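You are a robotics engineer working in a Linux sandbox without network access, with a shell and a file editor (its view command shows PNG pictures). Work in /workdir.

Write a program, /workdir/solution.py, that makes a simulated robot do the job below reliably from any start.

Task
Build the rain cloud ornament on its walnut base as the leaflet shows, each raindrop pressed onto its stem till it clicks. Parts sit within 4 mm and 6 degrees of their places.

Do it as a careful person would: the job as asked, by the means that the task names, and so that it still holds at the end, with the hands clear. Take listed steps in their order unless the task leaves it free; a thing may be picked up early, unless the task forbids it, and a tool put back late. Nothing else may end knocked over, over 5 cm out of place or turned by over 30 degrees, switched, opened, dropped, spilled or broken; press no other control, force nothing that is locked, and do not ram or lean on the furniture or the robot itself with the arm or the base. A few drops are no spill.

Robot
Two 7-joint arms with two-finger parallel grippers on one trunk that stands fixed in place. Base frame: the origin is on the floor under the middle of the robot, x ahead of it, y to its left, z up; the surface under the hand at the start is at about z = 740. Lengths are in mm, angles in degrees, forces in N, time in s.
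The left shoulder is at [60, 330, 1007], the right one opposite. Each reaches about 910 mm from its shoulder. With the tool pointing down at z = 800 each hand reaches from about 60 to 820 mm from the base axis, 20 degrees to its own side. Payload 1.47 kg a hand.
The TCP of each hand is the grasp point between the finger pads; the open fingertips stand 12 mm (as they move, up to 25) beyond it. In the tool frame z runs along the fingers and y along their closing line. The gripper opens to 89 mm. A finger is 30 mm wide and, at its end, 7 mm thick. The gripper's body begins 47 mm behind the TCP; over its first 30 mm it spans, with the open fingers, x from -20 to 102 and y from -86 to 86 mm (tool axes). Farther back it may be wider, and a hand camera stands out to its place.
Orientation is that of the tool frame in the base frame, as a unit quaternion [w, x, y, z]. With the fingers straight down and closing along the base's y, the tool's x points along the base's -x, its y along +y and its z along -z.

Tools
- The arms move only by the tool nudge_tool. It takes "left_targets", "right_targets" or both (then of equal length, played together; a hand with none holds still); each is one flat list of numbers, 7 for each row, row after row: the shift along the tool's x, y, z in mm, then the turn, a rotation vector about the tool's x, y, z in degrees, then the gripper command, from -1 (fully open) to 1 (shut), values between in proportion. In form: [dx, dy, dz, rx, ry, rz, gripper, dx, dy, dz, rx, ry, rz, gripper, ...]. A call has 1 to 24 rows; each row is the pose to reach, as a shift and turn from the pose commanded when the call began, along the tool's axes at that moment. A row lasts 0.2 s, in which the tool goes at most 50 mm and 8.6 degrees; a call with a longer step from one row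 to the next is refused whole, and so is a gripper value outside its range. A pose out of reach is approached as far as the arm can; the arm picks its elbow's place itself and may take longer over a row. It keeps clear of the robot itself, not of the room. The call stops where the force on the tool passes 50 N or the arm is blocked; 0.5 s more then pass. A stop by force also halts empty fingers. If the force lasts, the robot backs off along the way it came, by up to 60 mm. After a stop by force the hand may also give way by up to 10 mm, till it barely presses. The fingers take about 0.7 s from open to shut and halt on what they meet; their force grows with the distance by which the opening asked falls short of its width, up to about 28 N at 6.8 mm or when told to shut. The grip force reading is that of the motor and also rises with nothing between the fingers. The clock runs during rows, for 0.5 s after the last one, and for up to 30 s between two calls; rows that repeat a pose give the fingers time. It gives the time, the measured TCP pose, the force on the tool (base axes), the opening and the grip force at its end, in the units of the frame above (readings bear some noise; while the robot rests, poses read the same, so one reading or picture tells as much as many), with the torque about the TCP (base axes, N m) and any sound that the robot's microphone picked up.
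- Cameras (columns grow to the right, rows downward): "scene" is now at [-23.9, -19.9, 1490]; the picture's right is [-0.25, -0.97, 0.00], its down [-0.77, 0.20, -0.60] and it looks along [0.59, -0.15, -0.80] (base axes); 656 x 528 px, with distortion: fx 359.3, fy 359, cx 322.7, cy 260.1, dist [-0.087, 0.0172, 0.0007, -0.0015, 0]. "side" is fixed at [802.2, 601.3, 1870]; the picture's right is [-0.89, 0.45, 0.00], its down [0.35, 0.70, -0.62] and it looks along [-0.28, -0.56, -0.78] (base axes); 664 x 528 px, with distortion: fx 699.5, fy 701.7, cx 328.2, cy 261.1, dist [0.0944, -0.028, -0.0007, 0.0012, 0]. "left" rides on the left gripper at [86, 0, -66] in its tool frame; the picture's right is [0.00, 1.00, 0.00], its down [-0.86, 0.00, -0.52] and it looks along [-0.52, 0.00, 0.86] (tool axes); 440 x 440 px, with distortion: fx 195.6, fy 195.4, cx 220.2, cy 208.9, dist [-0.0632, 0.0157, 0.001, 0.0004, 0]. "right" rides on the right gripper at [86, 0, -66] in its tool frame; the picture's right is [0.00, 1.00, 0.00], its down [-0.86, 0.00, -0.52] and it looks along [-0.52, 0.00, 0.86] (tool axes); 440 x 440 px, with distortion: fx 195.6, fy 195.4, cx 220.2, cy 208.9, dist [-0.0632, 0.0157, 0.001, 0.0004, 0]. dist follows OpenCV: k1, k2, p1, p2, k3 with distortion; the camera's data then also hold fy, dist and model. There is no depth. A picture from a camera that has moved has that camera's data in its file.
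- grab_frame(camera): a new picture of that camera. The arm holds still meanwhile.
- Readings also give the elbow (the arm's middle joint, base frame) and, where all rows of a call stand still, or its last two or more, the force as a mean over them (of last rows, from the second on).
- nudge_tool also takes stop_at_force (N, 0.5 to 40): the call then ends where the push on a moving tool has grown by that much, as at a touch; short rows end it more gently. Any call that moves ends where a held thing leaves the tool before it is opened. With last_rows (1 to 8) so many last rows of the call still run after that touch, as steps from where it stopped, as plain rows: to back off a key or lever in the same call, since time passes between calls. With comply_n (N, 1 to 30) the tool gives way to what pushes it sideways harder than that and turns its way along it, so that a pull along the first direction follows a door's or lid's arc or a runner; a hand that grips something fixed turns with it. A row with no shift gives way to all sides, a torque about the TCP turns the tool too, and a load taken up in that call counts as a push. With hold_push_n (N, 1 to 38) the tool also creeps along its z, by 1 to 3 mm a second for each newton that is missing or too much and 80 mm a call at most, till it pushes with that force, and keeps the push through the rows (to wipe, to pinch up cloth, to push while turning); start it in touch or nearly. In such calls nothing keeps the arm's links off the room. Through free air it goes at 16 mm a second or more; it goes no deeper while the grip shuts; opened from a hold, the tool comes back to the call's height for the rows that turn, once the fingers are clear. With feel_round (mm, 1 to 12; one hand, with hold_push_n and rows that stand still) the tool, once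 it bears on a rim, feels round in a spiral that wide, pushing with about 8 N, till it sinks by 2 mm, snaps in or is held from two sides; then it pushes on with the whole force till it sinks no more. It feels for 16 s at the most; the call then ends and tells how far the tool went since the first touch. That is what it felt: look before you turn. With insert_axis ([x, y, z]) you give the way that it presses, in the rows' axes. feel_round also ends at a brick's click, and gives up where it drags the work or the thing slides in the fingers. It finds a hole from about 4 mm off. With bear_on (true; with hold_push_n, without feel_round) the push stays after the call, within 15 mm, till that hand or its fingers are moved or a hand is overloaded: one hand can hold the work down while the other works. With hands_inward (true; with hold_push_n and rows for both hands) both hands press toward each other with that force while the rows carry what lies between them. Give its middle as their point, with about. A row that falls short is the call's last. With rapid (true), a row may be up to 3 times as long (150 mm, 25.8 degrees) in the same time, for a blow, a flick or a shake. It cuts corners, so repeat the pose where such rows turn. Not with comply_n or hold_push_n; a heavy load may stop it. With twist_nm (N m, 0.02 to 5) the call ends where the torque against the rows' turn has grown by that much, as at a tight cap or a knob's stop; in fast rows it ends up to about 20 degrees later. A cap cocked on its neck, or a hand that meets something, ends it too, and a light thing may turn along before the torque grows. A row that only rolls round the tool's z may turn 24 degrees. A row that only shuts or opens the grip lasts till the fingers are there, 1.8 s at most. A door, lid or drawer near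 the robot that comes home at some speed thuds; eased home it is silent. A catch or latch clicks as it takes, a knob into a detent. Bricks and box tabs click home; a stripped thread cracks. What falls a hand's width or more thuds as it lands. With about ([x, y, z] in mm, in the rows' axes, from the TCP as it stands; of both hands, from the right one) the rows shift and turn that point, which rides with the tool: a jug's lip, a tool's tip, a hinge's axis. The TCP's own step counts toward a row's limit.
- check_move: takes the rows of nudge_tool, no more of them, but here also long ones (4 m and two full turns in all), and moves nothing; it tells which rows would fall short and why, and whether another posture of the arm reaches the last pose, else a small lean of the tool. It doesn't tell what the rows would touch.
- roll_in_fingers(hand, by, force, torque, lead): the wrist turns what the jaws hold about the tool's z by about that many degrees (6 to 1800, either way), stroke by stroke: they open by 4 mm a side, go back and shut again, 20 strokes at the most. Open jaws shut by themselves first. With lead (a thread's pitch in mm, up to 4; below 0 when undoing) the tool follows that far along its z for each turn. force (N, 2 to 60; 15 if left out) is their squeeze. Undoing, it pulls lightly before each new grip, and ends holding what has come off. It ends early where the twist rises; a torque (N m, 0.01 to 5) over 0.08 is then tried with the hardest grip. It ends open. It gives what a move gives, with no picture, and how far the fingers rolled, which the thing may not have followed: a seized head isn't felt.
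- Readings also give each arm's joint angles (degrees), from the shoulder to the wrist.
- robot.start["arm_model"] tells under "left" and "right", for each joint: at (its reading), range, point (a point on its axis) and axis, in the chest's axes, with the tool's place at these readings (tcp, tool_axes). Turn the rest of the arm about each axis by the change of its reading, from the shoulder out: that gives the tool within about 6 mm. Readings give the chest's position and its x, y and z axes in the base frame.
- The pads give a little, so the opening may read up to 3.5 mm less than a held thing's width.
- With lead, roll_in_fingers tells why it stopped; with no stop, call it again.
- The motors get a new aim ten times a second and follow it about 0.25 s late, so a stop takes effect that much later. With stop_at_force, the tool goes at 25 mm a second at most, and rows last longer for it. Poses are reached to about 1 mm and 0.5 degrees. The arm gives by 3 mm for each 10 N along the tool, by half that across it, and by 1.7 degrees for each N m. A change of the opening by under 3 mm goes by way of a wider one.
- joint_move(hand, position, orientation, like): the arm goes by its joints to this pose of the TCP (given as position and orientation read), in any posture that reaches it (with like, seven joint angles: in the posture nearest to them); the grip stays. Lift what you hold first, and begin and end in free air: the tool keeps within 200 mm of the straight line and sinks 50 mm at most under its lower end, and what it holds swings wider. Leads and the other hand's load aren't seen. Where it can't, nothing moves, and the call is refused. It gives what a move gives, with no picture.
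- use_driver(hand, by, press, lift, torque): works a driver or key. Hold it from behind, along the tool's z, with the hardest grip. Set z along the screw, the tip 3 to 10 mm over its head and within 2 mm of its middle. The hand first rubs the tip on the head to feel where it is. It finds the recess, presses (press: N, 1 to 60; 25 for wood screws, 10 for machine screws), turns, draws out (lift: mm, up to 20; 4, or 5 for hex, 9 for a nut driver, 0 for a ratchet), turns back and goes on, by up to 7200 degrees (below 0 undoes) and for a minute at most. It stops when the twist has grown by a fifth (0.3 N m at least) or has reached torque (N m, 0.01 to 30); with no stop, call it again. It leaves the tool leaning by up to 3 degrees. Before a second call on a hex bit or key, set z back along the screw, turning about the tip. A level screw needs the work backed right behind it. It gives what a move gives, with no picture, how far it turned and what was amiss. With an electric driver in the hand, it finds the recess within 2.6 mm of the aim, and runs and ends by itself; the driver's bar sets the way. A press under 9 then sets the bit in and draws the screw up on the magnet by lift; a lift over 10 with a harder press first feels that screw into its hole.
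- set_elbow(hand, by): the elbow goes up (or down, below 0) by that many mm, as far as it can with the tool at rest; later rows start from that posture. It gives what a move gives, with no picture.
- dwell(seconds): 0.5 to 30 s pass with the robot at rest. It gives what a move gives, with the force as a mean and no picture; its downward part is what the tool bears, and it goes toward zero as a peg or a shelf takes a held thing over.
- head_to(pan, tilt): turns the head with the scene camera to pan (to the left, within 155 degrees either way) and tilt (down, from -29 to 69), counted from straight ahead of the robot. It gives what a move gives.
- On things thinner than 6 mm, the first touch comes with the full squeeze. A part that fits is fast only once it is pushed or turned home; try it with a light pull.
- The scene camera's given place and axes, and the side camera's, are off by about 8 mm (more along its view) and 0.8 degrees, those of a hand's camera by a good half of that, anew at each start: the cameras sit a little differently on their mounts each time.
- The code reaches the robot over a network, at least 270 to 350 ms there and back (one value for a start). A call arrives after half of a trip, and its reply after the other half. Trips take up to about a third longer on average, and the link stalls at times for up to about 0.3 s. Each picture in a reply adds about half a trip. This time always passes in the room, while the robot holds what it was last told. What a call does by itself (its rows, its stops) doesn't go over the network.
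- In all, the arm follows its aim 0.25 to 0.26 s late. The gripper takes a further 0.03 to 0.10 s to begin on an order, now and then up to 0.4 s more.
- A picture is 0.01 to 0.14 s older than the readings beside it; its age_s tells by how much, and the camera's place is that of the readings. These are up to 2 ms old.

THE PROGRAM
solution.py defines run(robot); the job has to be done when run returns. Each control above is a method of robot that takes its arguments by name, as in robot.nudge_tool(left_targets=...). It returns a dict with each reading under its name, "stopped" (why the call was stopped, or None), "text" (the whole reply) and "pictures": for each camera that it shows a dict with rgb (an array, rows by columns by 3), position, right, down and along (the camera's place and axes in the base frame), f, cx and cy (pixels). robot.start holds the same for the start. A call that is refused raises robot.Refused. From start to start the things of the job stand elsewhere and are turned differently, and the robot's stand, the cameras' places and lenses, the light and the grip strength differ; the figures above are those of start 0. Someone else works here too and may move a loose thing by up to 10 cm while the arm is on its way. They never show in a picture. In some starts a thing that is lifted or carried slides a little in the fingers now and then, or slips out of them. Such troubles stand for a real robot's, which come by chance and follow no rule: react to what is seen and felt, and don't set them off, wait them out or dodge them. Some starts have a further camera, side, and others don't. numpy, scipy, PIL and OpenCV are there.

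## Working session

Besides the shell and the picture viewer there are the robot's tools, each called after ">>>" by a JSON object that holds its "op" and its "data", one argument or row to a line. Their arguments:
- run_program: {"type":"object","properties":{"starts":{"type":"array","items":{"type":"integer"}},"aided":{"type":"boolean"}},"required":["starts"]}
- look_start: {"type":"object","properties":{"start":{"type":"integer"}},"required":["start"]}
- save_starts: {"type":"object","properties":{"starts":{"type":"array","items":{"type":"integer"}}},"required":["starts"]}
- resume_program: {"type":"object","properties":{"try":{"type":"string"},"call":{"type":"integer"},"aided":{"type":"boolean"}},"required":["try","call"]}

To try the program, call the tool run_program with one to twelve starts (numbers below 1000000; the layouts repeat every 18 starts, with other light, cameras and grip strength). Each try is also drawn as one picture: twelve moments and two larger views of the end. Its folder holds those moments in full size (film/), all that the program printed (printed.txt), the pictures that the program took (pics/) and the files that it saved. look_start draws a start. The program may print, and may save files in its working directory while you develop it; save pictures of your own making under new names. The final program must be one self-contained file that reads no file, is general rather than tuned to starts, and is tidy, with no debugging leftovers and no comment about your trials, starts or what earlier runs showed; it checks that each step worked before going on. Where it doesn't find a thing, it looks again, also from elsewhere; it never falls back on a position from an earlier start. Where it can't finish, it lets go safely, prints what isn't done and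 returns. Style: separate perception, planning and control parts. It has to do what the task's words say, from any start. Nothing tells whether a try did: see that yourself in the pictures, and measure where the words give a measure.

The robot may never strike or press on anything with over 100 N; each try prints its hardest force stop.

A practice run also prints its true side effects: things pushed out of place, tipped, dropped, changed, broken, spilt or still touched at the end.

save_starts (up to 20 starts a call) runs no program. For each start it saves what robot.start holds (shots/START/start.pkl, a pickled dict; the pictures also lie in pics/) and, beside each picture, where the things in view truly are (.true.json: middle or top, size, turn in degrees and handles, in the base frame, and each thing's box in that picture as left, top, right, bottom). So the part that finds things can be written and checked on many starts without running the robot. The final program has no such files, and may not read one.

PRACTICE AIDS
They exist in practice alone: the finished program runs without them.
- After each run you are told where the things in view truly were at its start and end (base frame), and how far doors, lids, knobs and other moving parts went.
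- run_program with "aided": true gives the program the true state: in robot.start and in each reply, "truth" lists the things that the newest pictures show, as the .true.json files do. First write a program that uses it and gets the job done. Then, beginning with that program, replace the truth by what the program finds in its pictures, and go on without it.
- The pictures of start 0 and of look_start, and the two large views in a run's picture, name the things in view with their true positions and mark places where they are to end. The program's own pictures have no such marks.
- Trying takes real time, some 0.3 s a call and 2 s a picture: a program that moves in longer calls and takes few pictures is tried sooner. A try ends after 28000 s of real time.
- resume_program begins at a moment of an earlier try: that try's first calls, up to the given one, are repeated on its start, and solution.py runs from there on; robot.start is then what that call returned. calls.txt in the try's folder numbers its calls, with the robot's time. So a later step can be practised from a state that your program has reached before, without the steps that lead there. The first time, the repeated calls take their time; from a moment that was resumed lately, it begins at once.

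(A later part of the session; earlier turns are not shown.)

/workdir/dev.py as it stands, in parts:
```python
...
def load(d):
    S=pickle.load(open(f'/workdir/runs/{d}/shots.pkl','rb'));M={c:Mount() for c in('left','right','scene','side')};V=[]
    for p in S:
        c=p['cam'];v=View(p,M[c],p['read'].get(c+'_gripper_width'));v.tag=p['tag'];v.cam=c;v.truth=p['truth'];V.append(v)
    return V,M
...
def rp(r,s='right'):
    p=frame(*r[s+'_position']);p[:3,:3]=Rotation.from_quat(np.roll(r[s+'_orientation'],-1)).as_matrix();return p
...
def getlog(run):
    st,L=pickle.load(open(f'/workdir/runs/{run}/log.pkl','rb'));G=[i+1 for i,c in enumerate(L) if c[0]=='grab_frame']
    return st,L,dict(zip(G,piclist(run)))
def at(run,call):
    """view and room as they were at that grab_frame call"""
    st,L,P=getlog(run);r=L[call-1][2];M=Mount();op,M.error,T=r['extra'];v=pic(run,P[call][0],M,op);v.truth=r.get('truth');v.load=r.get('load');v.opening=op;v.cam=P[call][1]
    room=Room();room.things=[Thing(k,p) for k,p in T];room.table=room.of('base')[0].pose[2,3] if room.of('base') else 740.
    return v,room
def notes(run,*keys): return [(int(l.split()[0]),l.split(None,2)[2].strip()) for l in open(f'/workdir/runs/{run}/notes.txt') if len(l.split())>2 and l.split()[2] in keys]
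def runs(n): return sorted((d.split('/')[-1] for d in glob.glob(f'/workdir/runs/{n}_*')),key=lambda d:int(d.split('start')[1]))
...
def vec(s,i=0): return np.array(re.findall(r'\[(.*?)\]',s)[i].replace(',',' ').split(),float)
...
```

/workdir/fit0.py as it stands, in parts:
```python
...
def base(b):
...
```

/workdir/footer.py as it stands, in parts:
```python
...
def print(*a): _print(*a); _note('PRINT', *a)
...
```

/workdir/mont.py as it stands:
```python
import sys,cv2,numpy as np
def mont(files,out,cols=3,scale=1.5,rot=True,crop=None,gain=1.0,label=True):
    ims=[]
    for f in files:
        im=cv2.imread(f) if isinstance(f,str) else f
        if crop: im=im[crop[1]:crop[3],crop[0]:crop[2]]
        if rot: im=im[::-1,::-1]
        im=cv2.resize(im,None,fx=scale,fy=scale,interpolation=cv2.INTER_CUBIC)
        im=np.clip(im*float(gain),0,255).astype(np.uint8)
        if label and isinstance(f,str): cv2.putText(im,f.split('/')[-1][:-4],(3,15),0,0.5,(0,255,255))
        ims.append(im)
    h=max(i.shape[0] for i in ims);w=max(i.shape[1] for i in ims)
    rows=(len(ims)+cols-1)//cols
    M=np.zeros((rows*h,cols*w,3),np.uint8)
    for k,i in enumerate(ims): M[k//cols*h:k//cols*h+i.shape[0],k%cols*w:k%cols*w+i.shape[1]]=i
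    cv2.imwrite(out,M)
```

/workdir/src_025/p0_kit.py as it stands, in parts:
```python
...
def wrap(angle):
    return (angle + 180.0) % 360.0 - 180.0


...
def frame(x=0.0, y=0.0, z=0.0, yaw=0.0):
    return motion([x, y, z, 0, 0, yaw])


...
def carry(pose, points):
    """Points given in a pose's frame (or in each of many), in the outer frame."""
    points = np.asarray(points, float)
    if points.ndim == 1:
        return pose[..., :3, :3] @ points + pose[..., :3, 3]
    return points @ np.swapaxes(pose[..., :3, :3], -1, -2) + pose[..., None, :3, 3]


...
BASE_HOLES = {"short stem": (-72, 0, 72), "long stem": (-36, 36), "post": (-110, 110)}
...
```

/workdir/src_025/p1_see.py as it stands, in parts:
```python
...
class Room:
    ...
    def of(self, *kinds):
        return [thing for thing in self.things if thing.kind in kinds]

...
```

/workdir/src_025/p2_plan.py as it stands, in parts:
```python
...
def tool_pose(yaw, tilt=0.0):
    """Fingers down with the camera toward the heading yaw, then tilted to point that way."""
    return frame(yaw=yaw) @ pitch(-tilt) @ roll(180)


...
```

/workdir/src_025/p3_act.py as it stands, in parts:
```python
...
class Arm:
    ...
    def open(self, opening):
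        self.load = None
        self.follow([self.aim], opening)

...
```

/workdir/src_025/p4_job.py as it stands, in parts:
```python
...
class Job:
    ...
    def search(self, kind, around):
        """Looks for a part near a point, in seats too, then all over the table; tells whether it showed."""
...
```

```bash
cd /workdir; cat footer.py; cat mk.sh; cat drop.py; ls
```

```text
# ---- DEV FOOTER ----
import pickle, time, traceback
np.set_printoptions(suppress=True, linewidth=200, precision=1)
class _Rec:
    def __init__(s, r):
        s._r = r; s.start = r.start; s.Refused = r.Refused; s.log = []; s.notes = []; s.t = 0; s.truth = None
    def __getattr__(s, n):
        def f(**k):
            try: r = getattr(s._r, n)(**k)
            except s.Refused as e:
                s.log.append((n, k, str(e))); raise
            d = {a: b for a, b in r.items() if a != 'text' and (a != 'pictures' or n == 'grab_frame')}
            if 'pictures' in d: d['pictures'] = {c: {a: b for a, b in p.items() if a != 'rgb'} for c, p in d['pictures'].items()}
            s.log.append((n, k, d)); s.t = r.get('time_s', s.t)
            if n == 'grab_frame': s.truth = r.get('truth')
            if r.get('stopped') and 'as much as' not in r['stopped']: _note('STOP', r['stopped'][:60])
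            for a in r:
                if 'out of reach' in a or 'fell' in a: _note('SHORT', a, r[a], r['left_joint angles'], r['right_joint angles'])
            if r.get('heard'): _note('HEARD', r['heard'])
            return r
        return f
_R = None
def _note(*a): _R.notes.append(f'{len(_R.log)} t{_R.t:.0f} ' + ' '.join(map(str, a)))
_NAME = {'walnut base': 'base', 'brass post': 'post', 'small gray cloud': 'gray cloud'}
def _true(kind, mid):
    c = [t for t in _R.truth or [] if _NAME.get(t['name'], t['name']) == kind]
    return min(c, key=lambda t: np.linalg.norm(t['centre'] - mid)) if c else None
def _wrap(cls, name, after=None, before=None):
    f = getattr(cls, name)
    def g(s, *a, **k):
        if before: before(s, *a, **k)
        r = f(s, *a, **k)
        if after: after(s, r, *a, **k)
        return r
    setattr(cls, name, g)
def _tl(p): return f'{p[:3,3].round()} yaw{wrap(tool_yaw(p)):.0f} tilt{np.degrees(np.arcsin(p[2,0])):.0f}'
def _look(s, v):
    if s.load:
        t = Thing(s.load.part.kind, s.pose @ s.load.grip); u = _true(t.kind, t.middle)
        _R.log[-1][2]['load'] = (t.kind, s.load.grip)
        if u: _note('held', t.kind, 'true-est(tool)', (u['centre'] - t.middle) @ s.pose[:3, :3], 'tilt', u['tilt'], 'w', s.opening, s.read('grip_force'))
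    _R.log[-1][2]['extra'] = (s.opening, s.mount.error.copy(), [(t.kind, t.pose) for t in s.planner.room.things])
_wrap(Arm, 'look', _look)
_wrap(Job, 'take', before=lambda s, arm, part, g: _note('TAKE', arm.side[0], part.kind, _tl(g.pick), f'cost{g.cost:.1f}'))
_wrap(Job, 'seat', after=lambda s, r, arm, step, *a: _note('SEATED', step, _tl(arm.pose), np.int32(arm.read('joint angles'))))
_wrap(Arm, 'feel_to', lambda s, r, goal, f: _note('feel', f, s.pose[:3, 3] - goal[:3, 3], s.read('contact_force'), 'stop' * bool(s.reading['stopped'])))
_wrap(SeatSearch, 'missed', lambda s, r, o: _note('MISS', o))
def _tb(s, t, *a, **k): s._b = t.pose
def _ta(s, r, t, views, *a, **k):
    u = _true(t.kind, t.middle)
    _note('track', t.kind, r, f'{s.belief(t, views):.2f}', difference(s._b, t.pose)[[0, 1, 5]], 'true-est', u and (u['centre'] - t.middle))
_wrap(Room, 'track', _ta, _tb)
_wrap(Job, 'survey', lambda s, r: _note('SURVEY', [a.mount.error for a in s.arms], [(t.kind, *np.int32(t.pose[:2, 3]).tolist(), int(heading(t.pose[:3, 0]))) for t in s.room.things if not t.support]))
_wrap(Job, 'search', before=lambda s, *a: _note('SEARCH', *a), after=lambda s, r, *a: _note('FOUND', r, s.room.things[-1].middle, s.room.things[-1].pose[:3, 2].round(2).tolist(), _true(a[0], s.room.things[-1].middle)))
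_wrap(Job, 'tally', lambda s, r, part, v, *a: r != (1, 0) and _note('tally', part.kind, r, len(v)))
_wrap(Job, 'right', lambda s, r, arm, part, g: _note('RIGHT', part.kind, r))
_wrap(Job, 'feel_rim', lambda s, r, *a: _note('RIM', round(r, 1)))
_wrap(Planner, 'route', lambda s, r, *a: r[1].min() < 12 and _note('tight', np.int32(np.minimum(r[1], 99)).tolist()))
_wrap(Job, 'set_down', before=lambda s, arm, p: _note('SETDOWN', arm.side, _tl(p)))
_wrap(Job, 'insert', before=lambda s, arm, p, d: _note('INSERT', _tl(p)))
_wrap(Arm, 'unwind', before=lambda s, g: _note('UNWIND', s.side, int(s.askew), np.int32(s.read('joint angles'))))
_print = print
def print(*a): _print(*a); _note('PRINT', *a)
_run = run
#EXTRA
def run(robot):
    global _R
    _R = _Rec(robot)
    try: _run(_R)
    except Exception:
        print(traceback.format_exc()[-900:])
    finally:
        _print('t', _R.t, 'cpu', round(time.process_time()))
        if getattr(robot, 'replay', False) is not True:
            open('notes.txt', 'w').write('\n'.join(_R.notes) + '\n')
            pickle.dump(({k: v for k, v in robot.start.items() if k not in ('pictures', 'text')}, _R.log), open('log.pkl', 'wb'))
#!/bin/sh
# mk.sh [extra.py] : dev build; mk.sh final : clean build
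cd /workdir
if [ "$1" = final ]; then cat src/p*.py > solution.py; else cat src/p*.py footer.py $1 > solution.py; fi
python -c "import ast;ast.parse(open('solution.py').read())"; wc -l solution.py
# forced slips
_seed = None
_orig_getattr = _Rec.__getattr__
_ARM = {}
def _ga(s, n):
    f = _orig_getattr(s, n)
    if n != 'nudge_tool': return f
    def g(**k):
        key = next(a for a in k if a.endswith('_targets')); arm = _ARM.get(key.split('_')[0]); rows = np.reshape(k[key], (-1, 7)).copy()
        if arm and arm.load and getattr(arm, '_doom', None) and len(k) == 1 and len(rows) >= 5:
            arm._doom -= 1
            if arm._doom == 0:
                i = _RNG.integers(0, len(rows) - 1); rows = rows[:i + 3]; rows[i:, 6] = 1 - 2 * (arm.load.width + 14) / 89
                f(**{key: rows.ravel().tolist()}); f(**{key: [0, 0, 0, 0, 0, 0, rows[-1, 6]]}); r = dict(f(**{key: [0, 0, 0, 0, 0, 0, 1]})); r['stopped'] = 'forced: left the tool'
                _note('FORCED', arm.load.part.kind); return r
        return f(**k)
    return g
_Rec.__getattr__ = _ga
def _tk(s, arm, part, g):
    _ARM[arm.side] = arm; step = s.steps_left()[0]; arm._doom = 0
    if step in _TODO: _TODO.remove(step); arm._doom = 1 if _RNG.random() < 0.2 else 2
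_wrap(Job, 'take', before=_tk)
def _run(robot):
    global _RNG, _TODO, STEPS, TRIES
    seed = int(abs(robot.start['left_position'][0] * 10 + robot.start['right_position'][1] * 1000)); _RNG = np.random.default_rng(seed)
    mode = MODES[seed % len(MODES)]; _note('MODE', mode); TRIES = 5
    ALL = list(STEPS)
    if mode == 'stems': ALL = ALL[:5] + ALL[10:12]; _TODO = list(ALL)
    if mode == 'drops': ALL = ALL[:10]; _TODO = ALL[5:]
    if mode == 'tops': ALL = ALL[10:]; _TODO = ALL[:1] + ALL[3:]
    if mode == 'cloud': ALL = ALL[10:13]; _TODO = ALL[2:]
    job = Job(robot); job.survey()
    for step in ALL:
        STEPS = list(job.built) + [step]; insp = job.inspect
        if step != ALL[-1]: job.inspect = lambda: None
        try: job.build()
        except (Setback, KeyError) as e: print('GAVE UP', step, e); job.room.strays.clear()
        job.inspect = insp
    STEPS = ALL; job.finish()
MODES = ['stems', 'drops', 'tops']
an.py
ba0.py
cal.pkl
cam0.py
dev.py
drop.py
e1.py
e10.py
e11.py
e12.py
e2.py
e3.py
e4.py
e5.py
e6.py
e7.py
e8.py
e9.py
ed.py
ex2.py
ex3.py
ex_head.py
fit0.py
footer.py
groups.pkl
ins.py
lib0.py
mk.sh
mkx.py
mock.py
mocks.sh
mont.py
pics
runs
shots
show.sh
solution.py
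src
src_011
src_014
src_015
src_016
src_025
start0
t1.py
t2.py
t20.py
t21.py
t22.py
t23.py
t24.py
t25.py
t26.py
t27.py
t28.py
t29.py
t3.py
t30.py
t31.py
t32.py
t33.py
t34.py
t35.py
t36.py
t37.py
t38.py
t39.py
t4.py
t40.py
t41.py
t42.py
t43.py
t44.py
t45.py
t46.py
t5.py
t6.py
t7.py
t8.py
t9.py
tr.py
```

```bash
cd /workdir && cat dev.py | cut -c1-220; cat an.py; cat tr.py; cat show.sh; grep -h "held.*stem" runs/025_start6[0-4]/notes.txt | head -20
```

```text
import glob,pickle,sys,time,json
exec(''.join(open(f).read() for f in sorted(glob.glob('/workdir/src/p*.py'))))
from mont import mont
np.set_printoptions(suppress=True,linewidth=200,precision=2)
NAME={'walnut base':'base','brass post':'post','small gray cloud':'gray cloud'}
STARTS=(0,1,3,4,5,7,9,10,11,12,16,17)
def load(d):
    S=pickle.load(open(f'/workdir/runs/{d}/shots.pkl','rb'));M={c:Mount() for c in('left','right','scene','side')};V=[]
    for p in S:
        c=p['cam'];v=View(p,M[c],p['read'].get(c+'_gripper_width'));v.tag=p['tag'];v.cam=c;v.truth=p['truth'];V.append(v)
    return V,M
def true_things(tr):
    out=[Thing(NAME.get(t['name'],t['name']),frame(*t['centre'][:2],t['foot_top_z'][0],t['yaw'])) for t in tr]
    P=[t for t in out if t.kind=='post']
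    if len(P)==2: out.append(Thing('rack',frame(P[0].pose[0,3]-22,(P[0].pose[1,3]+P[1].pose[1,3])/2,740,-90)))
    for t in list(out):
        if t.kind=='sun': out.append(Thing('holder',frame(t.pose[0,3],t.pose[1,3]+45,740,-90)))
    return out
def start_truth(s):
    from lib0 import truth
    return true_things(truth(s%18))
def desc(t): return np.r_[t.pose[:3,3],heading(t.pose[:3,0])].round(1)
def draw(v,things,hiders=(),s=2,crop=None,gain=1.3):
    im=np.clip(cv2.resize(v.rgb[...,::-1]*(0.6+0.4*v.clear[...,None]).astype(np.float32),None,fx=s,fy=s,interpolation=cv2.INTER_CUBIC)*gain,0,255).astype(np.uint8)
    for t in things:
        _,px,n=visible_edges(t,t.pose,v,hiders);o,f=find_edges(v,px,n,2.5)
        for p,g in zip(px,f&(abs(o)<.75)): cv2.circle(im,tuple(np.int32(np.round((p+.5)*s-.5))),1 if s>1.5 else 0,(0,255,0) if g else (0,0,255),-1)
    if crop:
        c=np.int32(v.project(things[0].middle)*s);im=cv2.getRectSubPix(im,(crop,crop),(float(c[0]),float(c[1])))
    return im
def pic(run,n,mount,opening=89):
    f=glob.glob(f'/workdir/runs/{run}/pics/{n:03d}_*.png')[0];p=json.load(open(f[:-3]+'json'));p['rgb']=cv2.imread(f)[...,::-1]
    return View(p,mount,opening)
def piclist(run): return sorted((int(f.split('/')[-1].split('_')[0]),f.split('_')[-1][:-4]) for f in glob.glob(f'/workdir/runs/{run}/pics/*.png') if not f.split('/')[-1].startswith('000'))
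def survey(run):
    P=piclist(run);M={c:Mount() for c in('left','right','scene')}
    k=next(i for i in range(4,len(P)) if P[i-1][1]=='left' and P[i][1]=='right')
    V={c:[pic(run,n,M[c],None if c=='scene' else 89) for n,cc in P[:k] if cc==c] for c in M}
    own,other,ov=V['right'],V['left'],V['scene'][0];room=Room();first=other[:2]+own[:2]
    room.discover_leaflets(ov,first);base=spot('base',first,740,room.things)[0]
    fit([base], own, (30, 30, 3, 0, 0, 10), (), WIDE_SEARCH, mount=M['right']);room.table=base.pose[2,3];room.things.append(base)
    for kind in CONTENTS: room.discover_fixture(kind,own)
    base.pose=base.pose@frame(yaw=90+90*plate_side(base,own,room.things))
    fit(room.of("base", "rack", "post"), other, FIXED, room.things, WIDE_SEARCH, mount=M['left']);views=own+other
    for l in room.of('leaflet'): fit([l], views, ON_TABLE, room.things, WIDE_SEARCH)
    room.discover("white cloud", views, 1);room.discover("raindrop", views, 5)
    room.clutter = Clutter(views, room.things, room.table)
    return room,M,views,ov
def plan_img(room,s=0.6):
    im=np.full((int(850*s),int(1400*s),3),60,np.uint8);P=lambda p:np.int32(np.c_[(700-p[:,1])*s,(1000-p[:,0])*s])
    c=lattice(AREA_X,AREA_Y,[745]);c=c[room.clutter.distance(c)<0.5]
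    for p,z in zip(P(c),c[:,-1]): cv2.rectangle(im,tuple(p-1),tuple(p+1),(0,int(np.clip(z-740,0,255)),200),-1)
    for t in room.things: cv2.polylines(im,[cv2.convexHull(P(carry(t.pose,t.shape.corners)))],True,(255,255,255))
    return im
def rp(r,s='right'):
    p=frame(*r[s+'_position']);p[:3,:3]=Rotation.from_quat(np.roll(r[s+'_orientation'],-1)).as_matrix();return p
@functools.cache
def getlog(run):
    st,L=pickle.load(open(f'/workdir/runs/{run}/log.pkl','rb'));G=[i+1 for i,c in enumerate(L) if c[0]=='grab_frame']
    return st,L,dict(zip(G,piclist(run)))
def at(run,call):
    """view and room as they were at that grab_frame call"""
    st,L,P=getlog(run);r=L[call-1][2];M=Mount();op,M.error,T=r['extra'];v=pic(run,P[call][0],M,op);v.truth=r.get('truth');v.load=r.get('load');v.opening=op;v.cam=P[call][1]
    room=Room();room.things=[Thing(k,p) for k,p in T];room.table=room.of('base')[0].pose[2,3] if room.of('base') else 740.
    return v,room
def notes(run,*keys): return [(int(l.split()[0]),l.split(None,2)[2].strip()) for l in open(f'/workdir/runs/{run}/notes.txt') if len(l.split())>2 and l.split()[2] in keys]
def runs(n): return sorted((d.split('/')[-1] for d in glob.glob(f'/workdir/runs/{n}_*')),key=lambda d:int(d.split('start')[1]))
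import re
def vec(s,i=0): return np.array(re.findall(r'\[(.*?)\]',s)[i].replace(',',' ').split(),float)
def job_at(run,call):
    st,L,P=getlog(run)
    class Rb: start=st;Refused=KeyError
    J=Job(Rb);R=J.room;R.__dict__.update(survey(run)[0].__dict__);R.things=at(run,max(c for c in P if c<=call))[1].things;J.base=R.of('base')[0]
    for t in R.things:
        for f in R.of('rack','holder'):
            if t.kind in LENGTH and t.upright and f.distance(t.pose[:3,3])<0: t.put(t.pose,f)
    for s in STEPS:
        try: g,sup=J.goal(s)
        except KeyError: break
        for t in R.of(s[0]):
            if np.linalg.norm(t.pose[:3,3]-g[:3,3])<5: J.built[s]=t;t.put(t.pose,sup)
    return J
tl=lambda p:f'{wrap(tool_yaw(p)):.0f}/{np.degrees(np.arcsin(p[2,0])):.0f}'
import sys,re,glob,numpy as np
for d in sorted(glob.glob(f'runs/{sys.argv[1]}_*'),key=lambda d:int(d.split('start')[1])):
    out=[];m=0;h=[]
    for l in open(d+'/notes.txt'):
        w=l.split()
        if w[2]=='TAKE': m=0;h=[]
        if w[2]=='MISS': m+=1
        if w[2]=='held': h.append((int(w[0]),np.array(re.search(r'\[(.*?)\]',l)[1].split(),float),float(re.search(r'tilt (\S+)',l)[1])))
        if w[2]=='SEATED':
            big=[x for x in h if np.linalg.norm(x[1])>2.2 or 1<x[2]<60]
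            out.append(w[3][2:4]+str(m)+(f'!{big[0][0]}' if big else ''))
    print(d.split('start')[1],*out)
from dev import *
run,a,b,pat=sys.argv[1],int(sys.argv[2]),int(sys.argv[3]),sys.argv[4]
st,L,P=getlog(run)
for i in range(a-1,min(b,len(L))):
    n,k,r=L[i]
    if n=='grab_frame': print(i+1,'pic',P[i+1],[(t['name'][:7],np.round(t['centre'],1).tolist(),t['tilt']) for t in r.get('truth') or [] if re.search(pat,t['name'])])
    elif not isinstance(r,str):
        h='left' if 'left_targets' in k or k.get('hand')=='left' else 'right'
        print(i+1,n[:5],h[0],len(k.get(h+'_targets',[]))//7,r[h+'_position'],tl(rp(r,h)),r[h+'_contact_force'],r[h+'_gripper_width'],(r['stopped'] or '')[:18],r.get('heard') or '')
awk -v a=$2 -v b=$3 '$1>=a && $1<=b' runs/$1/notes.txt | grep -Ev "${4:-ZZZ}" | sed 's/  */ /g; s/\[ /[/g; s/ \]/]/g; s/true-est(tool)//' | cut -c1-${5:-130}
47 t120 held short stem true-est(tool) [ 0.4 -0.6  0.7] tilt 0 w 8.1 27.5
64 t163 held short stem true-est(tool) [-0.4  0.5 -0.1] tilt 0 w 7.9 27.8
78 t197 held short stem true-est(tool) [-0.5  0.9  0.2] tilt 0 w 8.2 27.8
93 t238 held long stem true-est(tool) [-0.1  0.6 -0.8] tilt 0 w 7.8 27.8
155 t390 held long stem true-est(tool) [ 0.5 -0.  -0.4] tilt 180 w 7.9 27.8
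49 t120 held short stem true-est(tool) [-0.4 -0.  -0.1] tilt 0 w 7.9 27.7
84 t191 held short stem true-est(tool) [ 0.7 -0.  -0.9] tilt 1 w 8.1 27.5
101 t234 held short stem true-est(tool) [-0.3  0.8  0.2] tilt 0 w 8.0 27.7
121 t283 held long stem true-est(tool) [-0.3  0.9 -0.2] tilt 0 w 8.1 28.0
140 t327 held long stem true-est(tool) [-1.3  0.9 -0.6] tilt 1 w 8.1 27.6
192 t408 held long stem true-est(tool) [-3.7  0.2 -0.3] tilt 9 w 8.1 27.7
285 t643 held long stem true-est(tool) [1.2 0.7 2.6] tilt 178 w 8.1 28.1
336 t722 held long stem true-est(tool) [-0.5 -1.4  1.9] tilt 174 w 8.1 27.5
408 t862 held long stem true-est(tool) [ 1.8  0.6 -0.7] tilt 179 w 8.0 28.3
49 t126 held short stem true-est(tool) [-0.  -0.7  2.2] tilt 0 w 7.9 24.8
66 t166 held short stem true-est(tool) [0.8 1.4 0.8] tilt 0 w 8.2 23.6
82 t208 held short stem true-est(tool) [ 0.4 -0.6  1.4] tilt 0 w 7.9 24.0
97 t248 held long stem true-est(tool) [-1.   0.8  0.7] tilt 0 w 8.2 24.0
115 t297 held long stem true-est(tool) [ 0.4 -0.3  1.5] tilt 1 w 7.9 23.4
```

```bash
cd /workdir && for r in 015 016 025; do python an.py $r; done; python - <<'E'
from dev import *
st,L,P=getlog('025_start61')
r=L[46][2]
print([t for t in r['truth'] if 'stem' in t['name']][:2])
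print(r['pictures']['right'])
print({k:v for k,v in r.items() if k not in('truth','pictures','extra')}.keys())
print({k:v for k,v in L[48][2].items() if k not in('truth','pictures','extra')})
E
```

```text
21 sh0 sh4 sh2 lo0 lo1 ra0 ra0!163 ra0 ra0 ra0!242 po0 po0 wh0 su0 gr0
27 sh1 sh0 sh0 lo0 lo0 ra0 ra0 ra0 ra0 ra0 po0 po0 wh0 su0 gr0
28 sh0 sh0 sh2 lo0 lo0 ra0!135 ra0 ra0 ra0 ra0 po0 po0 wh0!278 su0 gr0
29 sh0 sh0 sh0 lo0 lo0 ra0 ra0 ra0 ra0 ra0 po0 po0!246 wh0 su0 gr1
30 sh0 sh0 sh0 lo0 lo0 ra0 ra0 ra0 ra0 ra0 po0 po0 wh0 su0 gr0
32 sh1 sh0 sh0 lo0 lo0 ra0 ra0 ra0 ra0 ra0 po0 po0 wh0 su0 gr0
41 sh0 sh0 sh1 lo0 lo0 ra0 ra0 ra0 ra0 ra0 po0 po0 wh0 su0 gr0
43 sh0 sh0 sh0 lo0 lo0 ra0 ra0 ra0 ra0 ra0 po0 po0 wh0 su0 gr0
46 sh0 sh1 sh0 lo0 lo2 ra0 ra0 ra0 ra0 ra0 po0 po0 wh0 su0 gr0
47 sh0 sh0 sh0 lo0 lo0 ra0 ra0 ra0 ra0 ra0 po0 po0 wh0 su0 gr0
54 sh3 sh5 sh0 lo1 lo1 ra0 ra0 ra0 ra0
56 sh4 sh0 sh0 lo0 lo0 ra0 ra0!157 ra0 ra0 ra0 po0 po0 wh3!240 su0 gr0
58 sh0 sh0 sh0 lo0 lo0 ra0 ra0 ra0 ra0 ra0 po0 po0 wh0 su0 gr0
59 sh0 sh0 sh0 lo0 lo0 ra0 ra0 ra0 ra0!204
60 sh0 sh0 sh0 lo0 lo0 ra0 ra0 ra0 ra0 ra0 po0 po0 wh0 su0 gr0
61 sh0 sh13 sh0 lo0 lo0 ra0 ra0 ra0!219 ra0
62 sh0 sh0 sh0 lo0 lo0 ra0 ra0 ra0 ra0 ra0!204 po0 po0 wh0!247 su0!264 gr0
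64 sh0!49 sh0 sh0!82 lo0 lo0 ra0 ra0 ra0 ra0!226 ra0 po0 po0 wh0 su1!335 gr0
65 sh0 sh0 sh0 lo0 lo0 ra0 ra0 ra0 ra0 ra0 po0 po0 wh0 su0 gr0
77 sh0 sh0 sh1 lo0 lo0 ra0 ra0 ra0 ra0 ra0 po0 po0 wh0 su0 gr0
80 sh0 sh1 sh0 lo0 lo0 ra0 ra0 ra0 ra0 ra0 po0 po0 wh0 su0 gr0
83 sh0 sh0 sh0 lo0!91 lo0 ra0 ra0 ra0 ra0 ra0 po0 po0 wh0 su0!289 gr0
19 sh0!47 sh1 sh0!84 lo0!99 lo0!114 ra0!129 ra0!145 ra0 ra0!178 ra0 po1 po0 wh0!247 su0!264 gr0!279
47 sh1 sh0 sh0 lo0 lo0 ra0 ra0 ra0 ra0 ra0 po3!260 po0 wh0 su0 gr0
52 sh0 sh0 sh2!77 lo0 lo0 ra0 ra0 ra0 ra0 ra0 po0 po0 wh0 su0 gr0
54 sh0 sh0 sh0 lo2 lo1 ra0 ra0 ra0 ra0 ra0 po0 po0 wh0!244 su0 gr0!282
61 sh0 sh0 sh0 lo0 lo0 ra0 ra0 ra0 ra0
63 sh5 sh0 sh0 lo0 lo0 ra0 ra0 ra0 ra0
64 sh0!49 sh0 sh0 lo0 lo2 ra0 ra0 ra0 ra0 ra0 po0 po0 wh0 su0 gr0
66 sh0 sh1 sh1 lo0 lo0 ra0 ra0 ra0 ra0 ra0 po0 po0 wh0 su0 gr0!276
67 sh0 sh1 sh0 lo0 lo0 ra0 ra0 ra0 ra0 ra0 po0 po0 wh0 su0 gr0
68 sh0 sh3 sh7!223 lo8 lo5 ra0!351 ra0
69 sh0 sh0 sh0 lo0 lo0!113 ra0 ra0 ra0 ra0 ra0 po3!208 po0 wh0 su0 gr0!281
71 sh0 sh3 sh1 lo1 lo0 ra0!146 ra0 ra0 ra0 ra0 po0 po0 wh0 su0 gr0
[{'name': 'short stem', 'centre': [598.0, 90.0, 775.0], 'size': [8.0, 8.0, 60.0], 'yaw': -90.0, 'tilt': 0, 'foot_top_z': [745.0, 805.0]}, {'name': 'long stem', 'centre': [642.0, 70.0, 795.0], 'size': [8.0, 8.0, 100.0], 'yaw': -90.0, 'tilt': 0, 'foot_top_z': [745.0, 845.0]}]
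{'position': array([ 678.2, -131.7,  941. ]), 'right': array([-0.27, -0.96,  0.  ]), 'down': array([-0.88,  0.25,  0.4 ]), 'along': array([-0.39,  0.11, -0.92]), 'f': 195.6, 'cx': 220.2, 'cy': 208.9, 'fy': 195.4, 'dist': array([-0.06,  0.02,  0.  ,  0.  ,  0.  ]), 'model': 'radial', 'age_s': 0.023}
dict_keys(['stopped', 'taken', 'load'])
{'stopped': None, 'time_s': 124.8, 'left_position': [220.8, 679.9, 1119.6], 'left_orientation': [0.001, 0.866, 0.499, 0.0], 'left_contact_force': [-0.9, -0.1, -0.1], 'left_moment': [0.02, -0.03, -0.04], 'left_gripper_width': 88.8, 'left_grip_force': 0.1, 'left_joint angles': [-50.5, -17.6, -12.1, 109.3, -3.5, 87.9, -2.0], 'left_elbow': [28.3, 306.5, 1301.3], 'right_position': [604.6, -111.2, 827.1], 'right_orientation': [0.009, 0.989, -0.135, 0.065], 'right_contact_force': [-1.0, 0.3, -0.2], 'right_moment': [-0.02, -0.01, 0.0], 'right_gripper_width': 8.1, 'right_grip_force': 27.4, 'right_joint angles': [-8.8, 33.8, 36.9, 103.6, -33.9, 47.1, 60.8], 'right_elbow': [260.9, -328.8, 1227.3], "right joints allow a turn about the tool's z of": [170.0, -250.0], 'chest position': [-0.1, -0.0, 1006.9], 'chest axes': [[1.0, 0.0, 0.0], [0.0, 1.0, 0.0], [0.0, 0.0, 1.0]], 'head pan, tilt': [-15.0, 47.9]}
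```

```bash
cd /workdir && cat > t47.py <<'E'
from dev import *
rows=[]
for n in sys.argv[1:]:
  for run in runs(n):
    st,L,P=getlog(run);cur=None
    for c,l in notes(run,'TAKE','held','track','INSERT','MISS','SEATED','PRINT'):
        if l.startswith('TAKE'):
            cur=dict(run=run,kind=l.split()[2],py=int(re.search(r'yaw(-?\d+)',l)[1]),tilt=int(re.search(r'tilt(-?\d+)',l)[1]),miss=[],c0=c,z=vec(l)[2]) if ('stem' in l or 'post' in l) else None
        elif not cur: continue
        elif l.startswith('held') and 'ins' not in cur: cur['held']=vec(l);cur['c']=c
        elif l.startswith('track base') and 'ins' not in cur and l.count('[')>1: cur['base']=vec(l,1)
        elif l.startswith('INSERT') and 'ins' not in cur: cur['ins']=int(re.search(r'yaw(-?\d+)',l)[1])
        elif l.startswith('MISS'): cur['miss'].append(vec(l))
        elif l.startswith(('SEATED','PRINT')):
            if 'ins' in cur and 'held' in cur and 'base' in cur and cur['z']>770: cur['end']=c;rows.append(cur)
            cur=None
for r in rows:
    T=tool_pose(r['ins'],r['tilt'])[:3,:3];A=frame(yaw=r['ins'])[:3,:3]
    r['h']=(T@r['held'])@A;r['b']=r['base']@A;r['e']=(r['h']-r['b'])
pickle.dump(rows,open('/tmp/rows.pkl','wb'))
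E_=np.array([r['e'] for r in rows]);H=np.array([r['h'] for r in rows]);B=np.array([r['b'] for r in rows])
print(len(rows),'e',E_.mean(0),E_.std(0),'h',H.mean(0),H.std(0),'b',B.mean(0),B.std(0))
m=np.array([len(r['miss']) for r in rows]);d=abs(wrap(np.array([r['py']-r['ins'] for r in rows])));e=np.hypot(*E_[:,:2].T)
for a,b in((0,.3),(.3,.6),(.6,.9),(.9,1.2),(1.2,9)): k=(e>=a)&(e<b);print('e',a,k.sum(),np.bincount(m[k]))
for a,b in((0,20),(20,45),(45,90),(90,181)): k=(d>=a)&(d<b);print('dyaw',a,k.sum(),E_[k].mean(0),E_[k].std(0),np.bincount(m[k]))
t=abs(np.array([r['tilt'] for r in rows]))
for a,b in((0,5),(5,12),(12,20),(20,90)): k=(t>=a)&(t<b);print('tilt',a,k.sum(),E_[k].mean(0),E_[k].std(0),np.bincount(m[k]))
for kd in('short','long','post'): k=np.array([r['kind']==kd for r in rows]);print(kd,k.sum(),E_[k].mean(0),E_[k].std(0),np.bincount(m[k]))
for r in rows:
    if len(r['miss'])>2: print(r['run'],r['c'],r['kind'],r['py'],r['ins'],r['tilt'],r['e'][:2].round(1),np.array(r['miss'])[:6].round(1).tolist())
E
python t47.py 014 015 016 025
```

```text
307 e [-0.09 -0.1  -0.31] [0.84 0.56 1.86] h [-0.05 -0.01 -0.55] [0.81 0.61 1.96] b [ 0.04  0.08 -0.24] [0.65 0.67 0.67]
e 0 31 [26  2  1  1  1]
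e 0.3 68 [58  8  2]
e 0.6 90 [70 10  5  1  1  1  0  0  1  0  0  0  0  1]
e 0.9 60 [56  1  1  1  0  0  0  0  0  0  0  0  0  0  1]
e 1.2 58 [48  3  0  2  1  2  0  1  0  0  0  0  0  0  1]
dyaw 0 95 [-0.22 -0.26 -0.3 ] [0.87 0.51 1.62] [86  3  2  2  2]
dyaw 20 121 [ 0.03 -0.08 -0.32] [0.67 0.54 2.  ] [99 15  2  1  0  1  0  0  1  0  0  0  0  1  1]
dyaw 45 46 [-0.04  0.12 -0.44] [0.78 0.58 2.58] [38  2  2  2  1  1]
dyaw 90 45 [-0.19 -0.02 -0.17] [1.12 0.62 0.6 ] [35  4  3  0  0  1  0  1  0  0  0  0  0  0  1]
tilt 0 0 [nan nan nan] [nan nan nan] []
tilt 5 82 [-0.24 -0.09 -0.29] [0.8  0.63 1.91] [70  5  3  0  1  2  0  0  0  0  0  0  0  0  1]
tilt 12 137 [-0.04 -0.05 -0.21] [0.71 0.52 1.22] [104  18   6   3   2   1   0   0   1   0   0   0   0   1   1]
tilt 20 88 [-0.04 -0.18 -0.49] [1.01 0.55 2.5 ] [84  1  0  2  0  0  0  1]
short 139 [-0.22 -0.05 -0.24] [0.89 0.57 1.21] [107  17   5   3   3   2   0   1   0   0   0   0   0   1]
long 91 [-0.05 -0.07 -0.24] [0.73 0.59 1.84] [77  6  4  0  0  1  0  0  1  0  0  0  0  0  2]
post 77 [ 0.1  -0.2  -0.53] [0.8  0.51 2.65] [74  1  0  2]
014_start21 116 long 45 86 7 [ 1.1 -0.3] [[0.2, -0.6], [0.1, -0.9], [0.3, 0.0], [0.3, -0.4], [-0.2, -0.7], [-2.0, 0.1]]
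014_start33 78 short 30 -47 15 [-2.5  0.3] [[0.4, 0.2], [-0.6, 0.3], [0.4, 0.4], [-0.6, 0.2]]
015_start21 62 short 150 131 -15 [ 0.  -0.3] [[0.0, -0.2], [-0.4, -0.4], [0.7, -0.9], [0.0, -0.1]]
016_start54 49 short 165 117 -15 [1.1 0.4] [[-0.7, -0.1], [0.8, -0.3], [-0.2, -0.1]]
016_start54 80 short 180 72 -7 [1.5 0.4] [[0.9, 0.3], [-0.0, 0.2], [-0.6, -0.0], [-0.4, -0.1], [1.2, -0.4]]
016_start56 47 short 0 -17 7 [ 0.6 -0.7] [[-0.2, -0.5], [0.3, -0.3], [0.2, 0.2], [0.3, -0.1]]
016_start61 63 short 150 119 -15 [-0.5  0.4] [[0.1, -0.0], [0.4, -0.2], [-1.5, -0.5], [0.4, -0.2], [-1.4, -0.9], [-0.2, -0.3]]
025_start47 260 post 150 101 -30 [-0.3  0.6] [[0.1, 0.2], [-0.6, 0.0], [0.6, 0.0]]
025_start63 49 short 165 87 -15 [ 0.3 -0.8] [[-0.4, 0.0], [0.4, 0.2], [0.2, 0.4], [0.5, -0.4], [-0.1, -0.4]]
025_start63 140 long -120 12 -15 [-1.3 -1.1] [[-0.2, -0.1], [-0.1, -0.4], [1.1, -0.7], [0.4, -0.8], [-0.6, 0.2], [-0.0, 0.4]]
025_start68 65 short 150 121 -15 [ 0.9 -1.3] [[-0.8, -0.2], [1.0, -0.9], [-0.3, -0.0]]
025_start68 223 short 139 46 45 [-3.5 -1.3] [[0.5, -0.3], [1.5, 0.3], [-0.7, 0.7], [0.5, -0.6], [-1.5, 0.4], [1.0, 0.4]]
025_start68 271 long -60 -89 -15 [0.2 0.7] [[-0.3, -0.0], [0.1, -0.3], [0.7, 0.5], [-0.2, -0.4], [-0.1, 0.0], [0.4, -0.3]]
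025_start68 316 long 135 91 -7 [ 0.5 -1.6] [[0.4, -0.8], [0.4, -0.1], [-0.9, -0.5], [0.2, -0.7], [0.4, -0.5]]
025_start69 208 post -75 -62 -30 [ 0.1 -0.1] [[-0.0, 0.5], [-0.2, 0.5], [0.1, 0.4]]
025_start71 66 short 150 134 -15 [1.8 0.6] [[0.3, -0.8], [-0.5, -0.4], [1.0, 0.0]]/workdir/t47.py:27: RuntimeWarning: Mean of empty slice.
  for a,b in((0,5),(5,12),(12,20),(20,90)): k=(t>=a)&(t<b);print('tilt',a,k.sum(),E_[k].mean(0),E_[k].std(0),np.bincount(m[k]))
numpy/_core/_methods.py:136: RuntimeWarning: invalid value encountered in divide
  ret = um.true_divide(
numpy/_core/_methods.py:222: RuntimeWarning: Degrees of freedom <= 0 for slice
  ret = _var(a, axis=axis, dtype=dtype, out=out, ddof=ddof,
numpy/_core/_methods.py:180: RuntimeWarning: invalid value encountered in divide
  arrmean = um.true_divide(arrmean, div, out=arrmean,
numpy/_core/_methods.py:211: RuntimeWarning: invalid value encountered in divide
  ret = um.true_divide(
```

```bash
cd /workdir && cat > t48.py <<'E'
from dev import *
rows=pickle.load(open('/tmp/rows.pkl','rb'))
for r in rows:
    if (r['run'],r['c']) in [(a.split(':')[0],int(a.split(':')[1])) for a in sys.argv[1:]]:
        st,L,P=getlog(r['run']);v,room=at(r['run'],r['c']);kind,grip=v.load;base=room.of('base')[0];A=frame(yaw=r['ins'])[:3,:3];h=v.cam
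        print(r['run'],kind,r['py'],r['ins'],r['tilt'],r['e'])
        hole=None;out=[]
        for i in range(r['c'],r['end']):
            n,k,d=L[i]
            if n!='nudge_tool' or d[h+'_gripper_width']>12: continue
            f=carry(rp(d,h),grip[:3,3])
            if hole is None:
                H=carry(base.pose,[[x,0,26] for x in BASE_HOLES[kind]]);hole=H[np.linalg.norm(H-f,axis=1).argmin()]+(rp(d,h)-v.tool)[:3,3]*0
            out.append(f"{k.get('stop_at_force',0):.0f}:"+' '.join(f'{x:.1f}' for x in (f-hole)@A)+'/'+' '.join(f'{x:.0f}' for x in np.array(d[h+'_contact_force'])@A))
        print(' | '.join(out[:40]).replace('| 5:','\n5:'))
E
python t48.py 025_start68:271 015_start21:62 025_start63:49 016_start56:47 025_start69:208
```

```text
015_start21 short stem 150 131 -15 [ 0.03 -0.29  0.68]
0:-0.3 -0.7 39.1/0 0 0 
5:0.4 -2.1 2.4/-0 -0 0 | 3:0.2 -2.1 -1.1/0 0 -0 | 6:0.3 -1.9 -1.3/0 0 1 
5:0.4 -1.9 2.4/1 0 -0 | 3:0.4 -2.1 -1.2/0 0 1 | 6:-0.1 -2.0 -1.2/-0 0 1 
5:0.8 -1.5 2.8/0 1 1 | 3:1.0 -1.7 -1.3/0 0 0 | 6:0.9 -2.5 -0.7/-1 -0 0 | 0:1.6 -2.3 19.7/0 1 -0 | 0:-5.9 -2.6 19.3/0 -0 -0 | 3:-6.2 -1.5 -0.3/1 -0 -0 | 0:-5.9 -2.9 2.6/-0 -0 -0 
5:0.0 -2.0 1.8/-1 0 1 | 3:0.3 -1.6 -1.6/1 1 -1 | 6:0.3 -1.7 -1.5/0 1 0 
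5:0.3 -1.6 3.0/1 -0 1 | 3:0.6 -1.6 -1.4/-0 0 1 | 6:0.8 -1.2 -18.2/-0 1 0
016_start56 short stem 0 -17 7 [ 0.56 -0.67 -1.31]
0:0.3 -0.9 38.6/0 1 -0 
5:0.9 -0.6 1.4/-1 -0 0 | 3:1.2 0.0 -1.4/-0 1 1 | 6:1.1 0.1 -1.4/-0 0 -0 
5:2.0 1.8 3.3/0 0 0 | 3:1.7 0.4 -1.4/-0 1 0 | 6:1.7 0.4 -1.4/0 1 1 
5:1.7 0.3 2.7/0 -0 0 | 3:1.6 0.8 -1.2/0 -0 0 | 6:1.6 0.9 -1.2/-0 -1 0 | 0:1.8 0.3 19.8/1 0 -1 | 0:-4.9 1.3 19.8/1 0 0 | 3:-6.2 1.0 -0.5/0 1 1 | 0:-5.8 0.6 2.9/-1 1 -1 
5:1.1 0.3 2.7/-0 -0 -0 | 3:1.5 0.7 -1.6/0 0 -0 | 6:1.7 0.6 -1.7/1 -1 1 
5:0.2 0.6 2.3/-0 0 0 | 3:1.1 0.7 -1.7/-0 -0 -0 | 6:1.0 0.9 -18.5/-0 -0 0
025_start63 short stem 165 87 -15 [ 0.28 -0.77 -0.3 ]
0:-0.2 -2.5 42.2/-0 -1 -0 
5:-0.8 -1.6 2.7/0 1 -0 | 3:-1.8 -1.3 -0.4/-0 -0 1 | 6:-1.1 -0.8 -1.1/-0 1 0 
5:0.0 -0.5 2.8/-0 -1 0 | 3:-0.0 -0.2 -0.7/1 -0 0 | 6:-0.3 -0.7 -1.1/0 1 1 
5:0.5 -0.4 2.4/0 -0 -0 | 3:-0.3 -0.4 -0.8/1 2 -0 | 6:-0.5 -0.5 -1.0/-0 1 1 | 0:0.4 -1.2 19.7/-1 -0 -1 | 0:-7.7 -1.3 18.5/1 0 -1 | 3:-7.2 -0.7 -0.1/-0 -0 0 | 0:-7.4 -0.5 2.9/-0 0 0 
5:-0.7 -0.4 2.9/-0 -0 0 | 3:-0.8 -1.3 -0.6/1 0 1 | 6:-0.1 -1.3 -0.8/-1 1 0 
5:1.3 -2.1 2.7/-1 0 -1 | 3:-0.7 -1.3 -0.7/-1 0 0 | 6:-0.7 -1.2 -0.8/-0 0 0 
5:-1.9 0.1 2.4/1 -0 -0 | 3:-0.8 -0.5 -18.2/1 -0 0
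025_start68 long stem -60 -89 -15 [ 0.24  0.69 -0.1 ]
0:-1.6 3.0 42.9/0 -0 0 
5:-1.1 2.5 3.9/0 0 1 | 3:-1.2 3.2 2.6/-0 -0 -0 | 6:-1.7 2.0 1.9/0 -1 0 
5:-2.1 2.6 5.8/-0 0 -0 | 3:-0.8 2.1 1.7/1 1 0 | 6:-1.3 1.8 1.5/0 -0 1 
5:-0.5 2.0 6.4/0 0 -0 | 3:-0.9 2.0 1.8/0 -0 -0 | 6:-0.7 2.6 2.0/1 -2 0 | 0:-2.1 3.3 22.2/-0 -1 -0 | 0:-10.2 3.3 20.9/0 -0 -0 | 3:-9.1 2.2 2.4/0 0 1 | 0:-7.8 1.4 5.2/1 0 -0 
5:-1.3 2.2 6.3/1 1 -0 | 3:-1.8 1.9 2.0/1 -0 0 | 6:-1.6 1.7 1.6/0 0 -0 
5:-1.9 2.1 4.8/-0 -0 -0 | 3:-1.5 1.7 1.6/1 -1 -1 | 6:-1.5 2.1 1.7/1 -0 1 
5:-1.9 2.0 5.9/-1 0 -0 | 3:-1.3 1.6 1.4/0 -0 -1 | 6:-1.0 1.8 1.4/-0 -0 -0 
5:-3.0 3.0 5.3/-0 0 1 | 3:-3.5 3.3 2.5/0 -0 0 | 6:-3.5 3.1 2.5/0 -0 0 
5:-2.2 2.2 5.8/1 -0 1 | 3:-1.6 2.1 1.6/1 -1 0 | 6:-1.3 1.9 1.3/0 -1 -0 
5:-1.1 2.2 6.0/-0 -1 -1 | 3:-1.3 1.5 1.1/0 0 0 | 6:-1.0 2.1 -15.8/-1 -0 1
025_start69 post -75 -62 -30 [  0.11  -0.12 -15.35]
0:1.6 0.9 39.8/0 0 -0 
5:1.8 0.6 2.0/-0 -1 -1 | 3:1.3 0.4 -2.1/0 -0 -0 | 6:1.3 0.7 -2.1/-0 0 0 
5:1.4 0.5 2.5/1 0 0 | 3:1.3 0.9 -2.5/-0 -0 -0 | 6:1.2 0.7 -2.5/1 -1 0 
5:1.9 0.2 2.3/-0 0 -1 | 3:1.5 0.3 -2.4/-0 1 -1 | 6:1.5 0.7 -2.4/0 -1 0 | 0:2.2 -0.9 18.7/0 -0 -1 | 0:-5.4 0.5 19.0/-1 -1 -0 | 3:-5.6 0.5 15.9/1 0 0 | 0:-5.5 0.3 18.7/0 0 0 
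5:0.5 0.4 18.4/1 -0 -1 | 3:1.1 0.4 -2.3/1 0 1 | 6:1.1 0.8 -2.3/-1 1 1 | 15:0.9 0.7 -2.4/0 0 0
```

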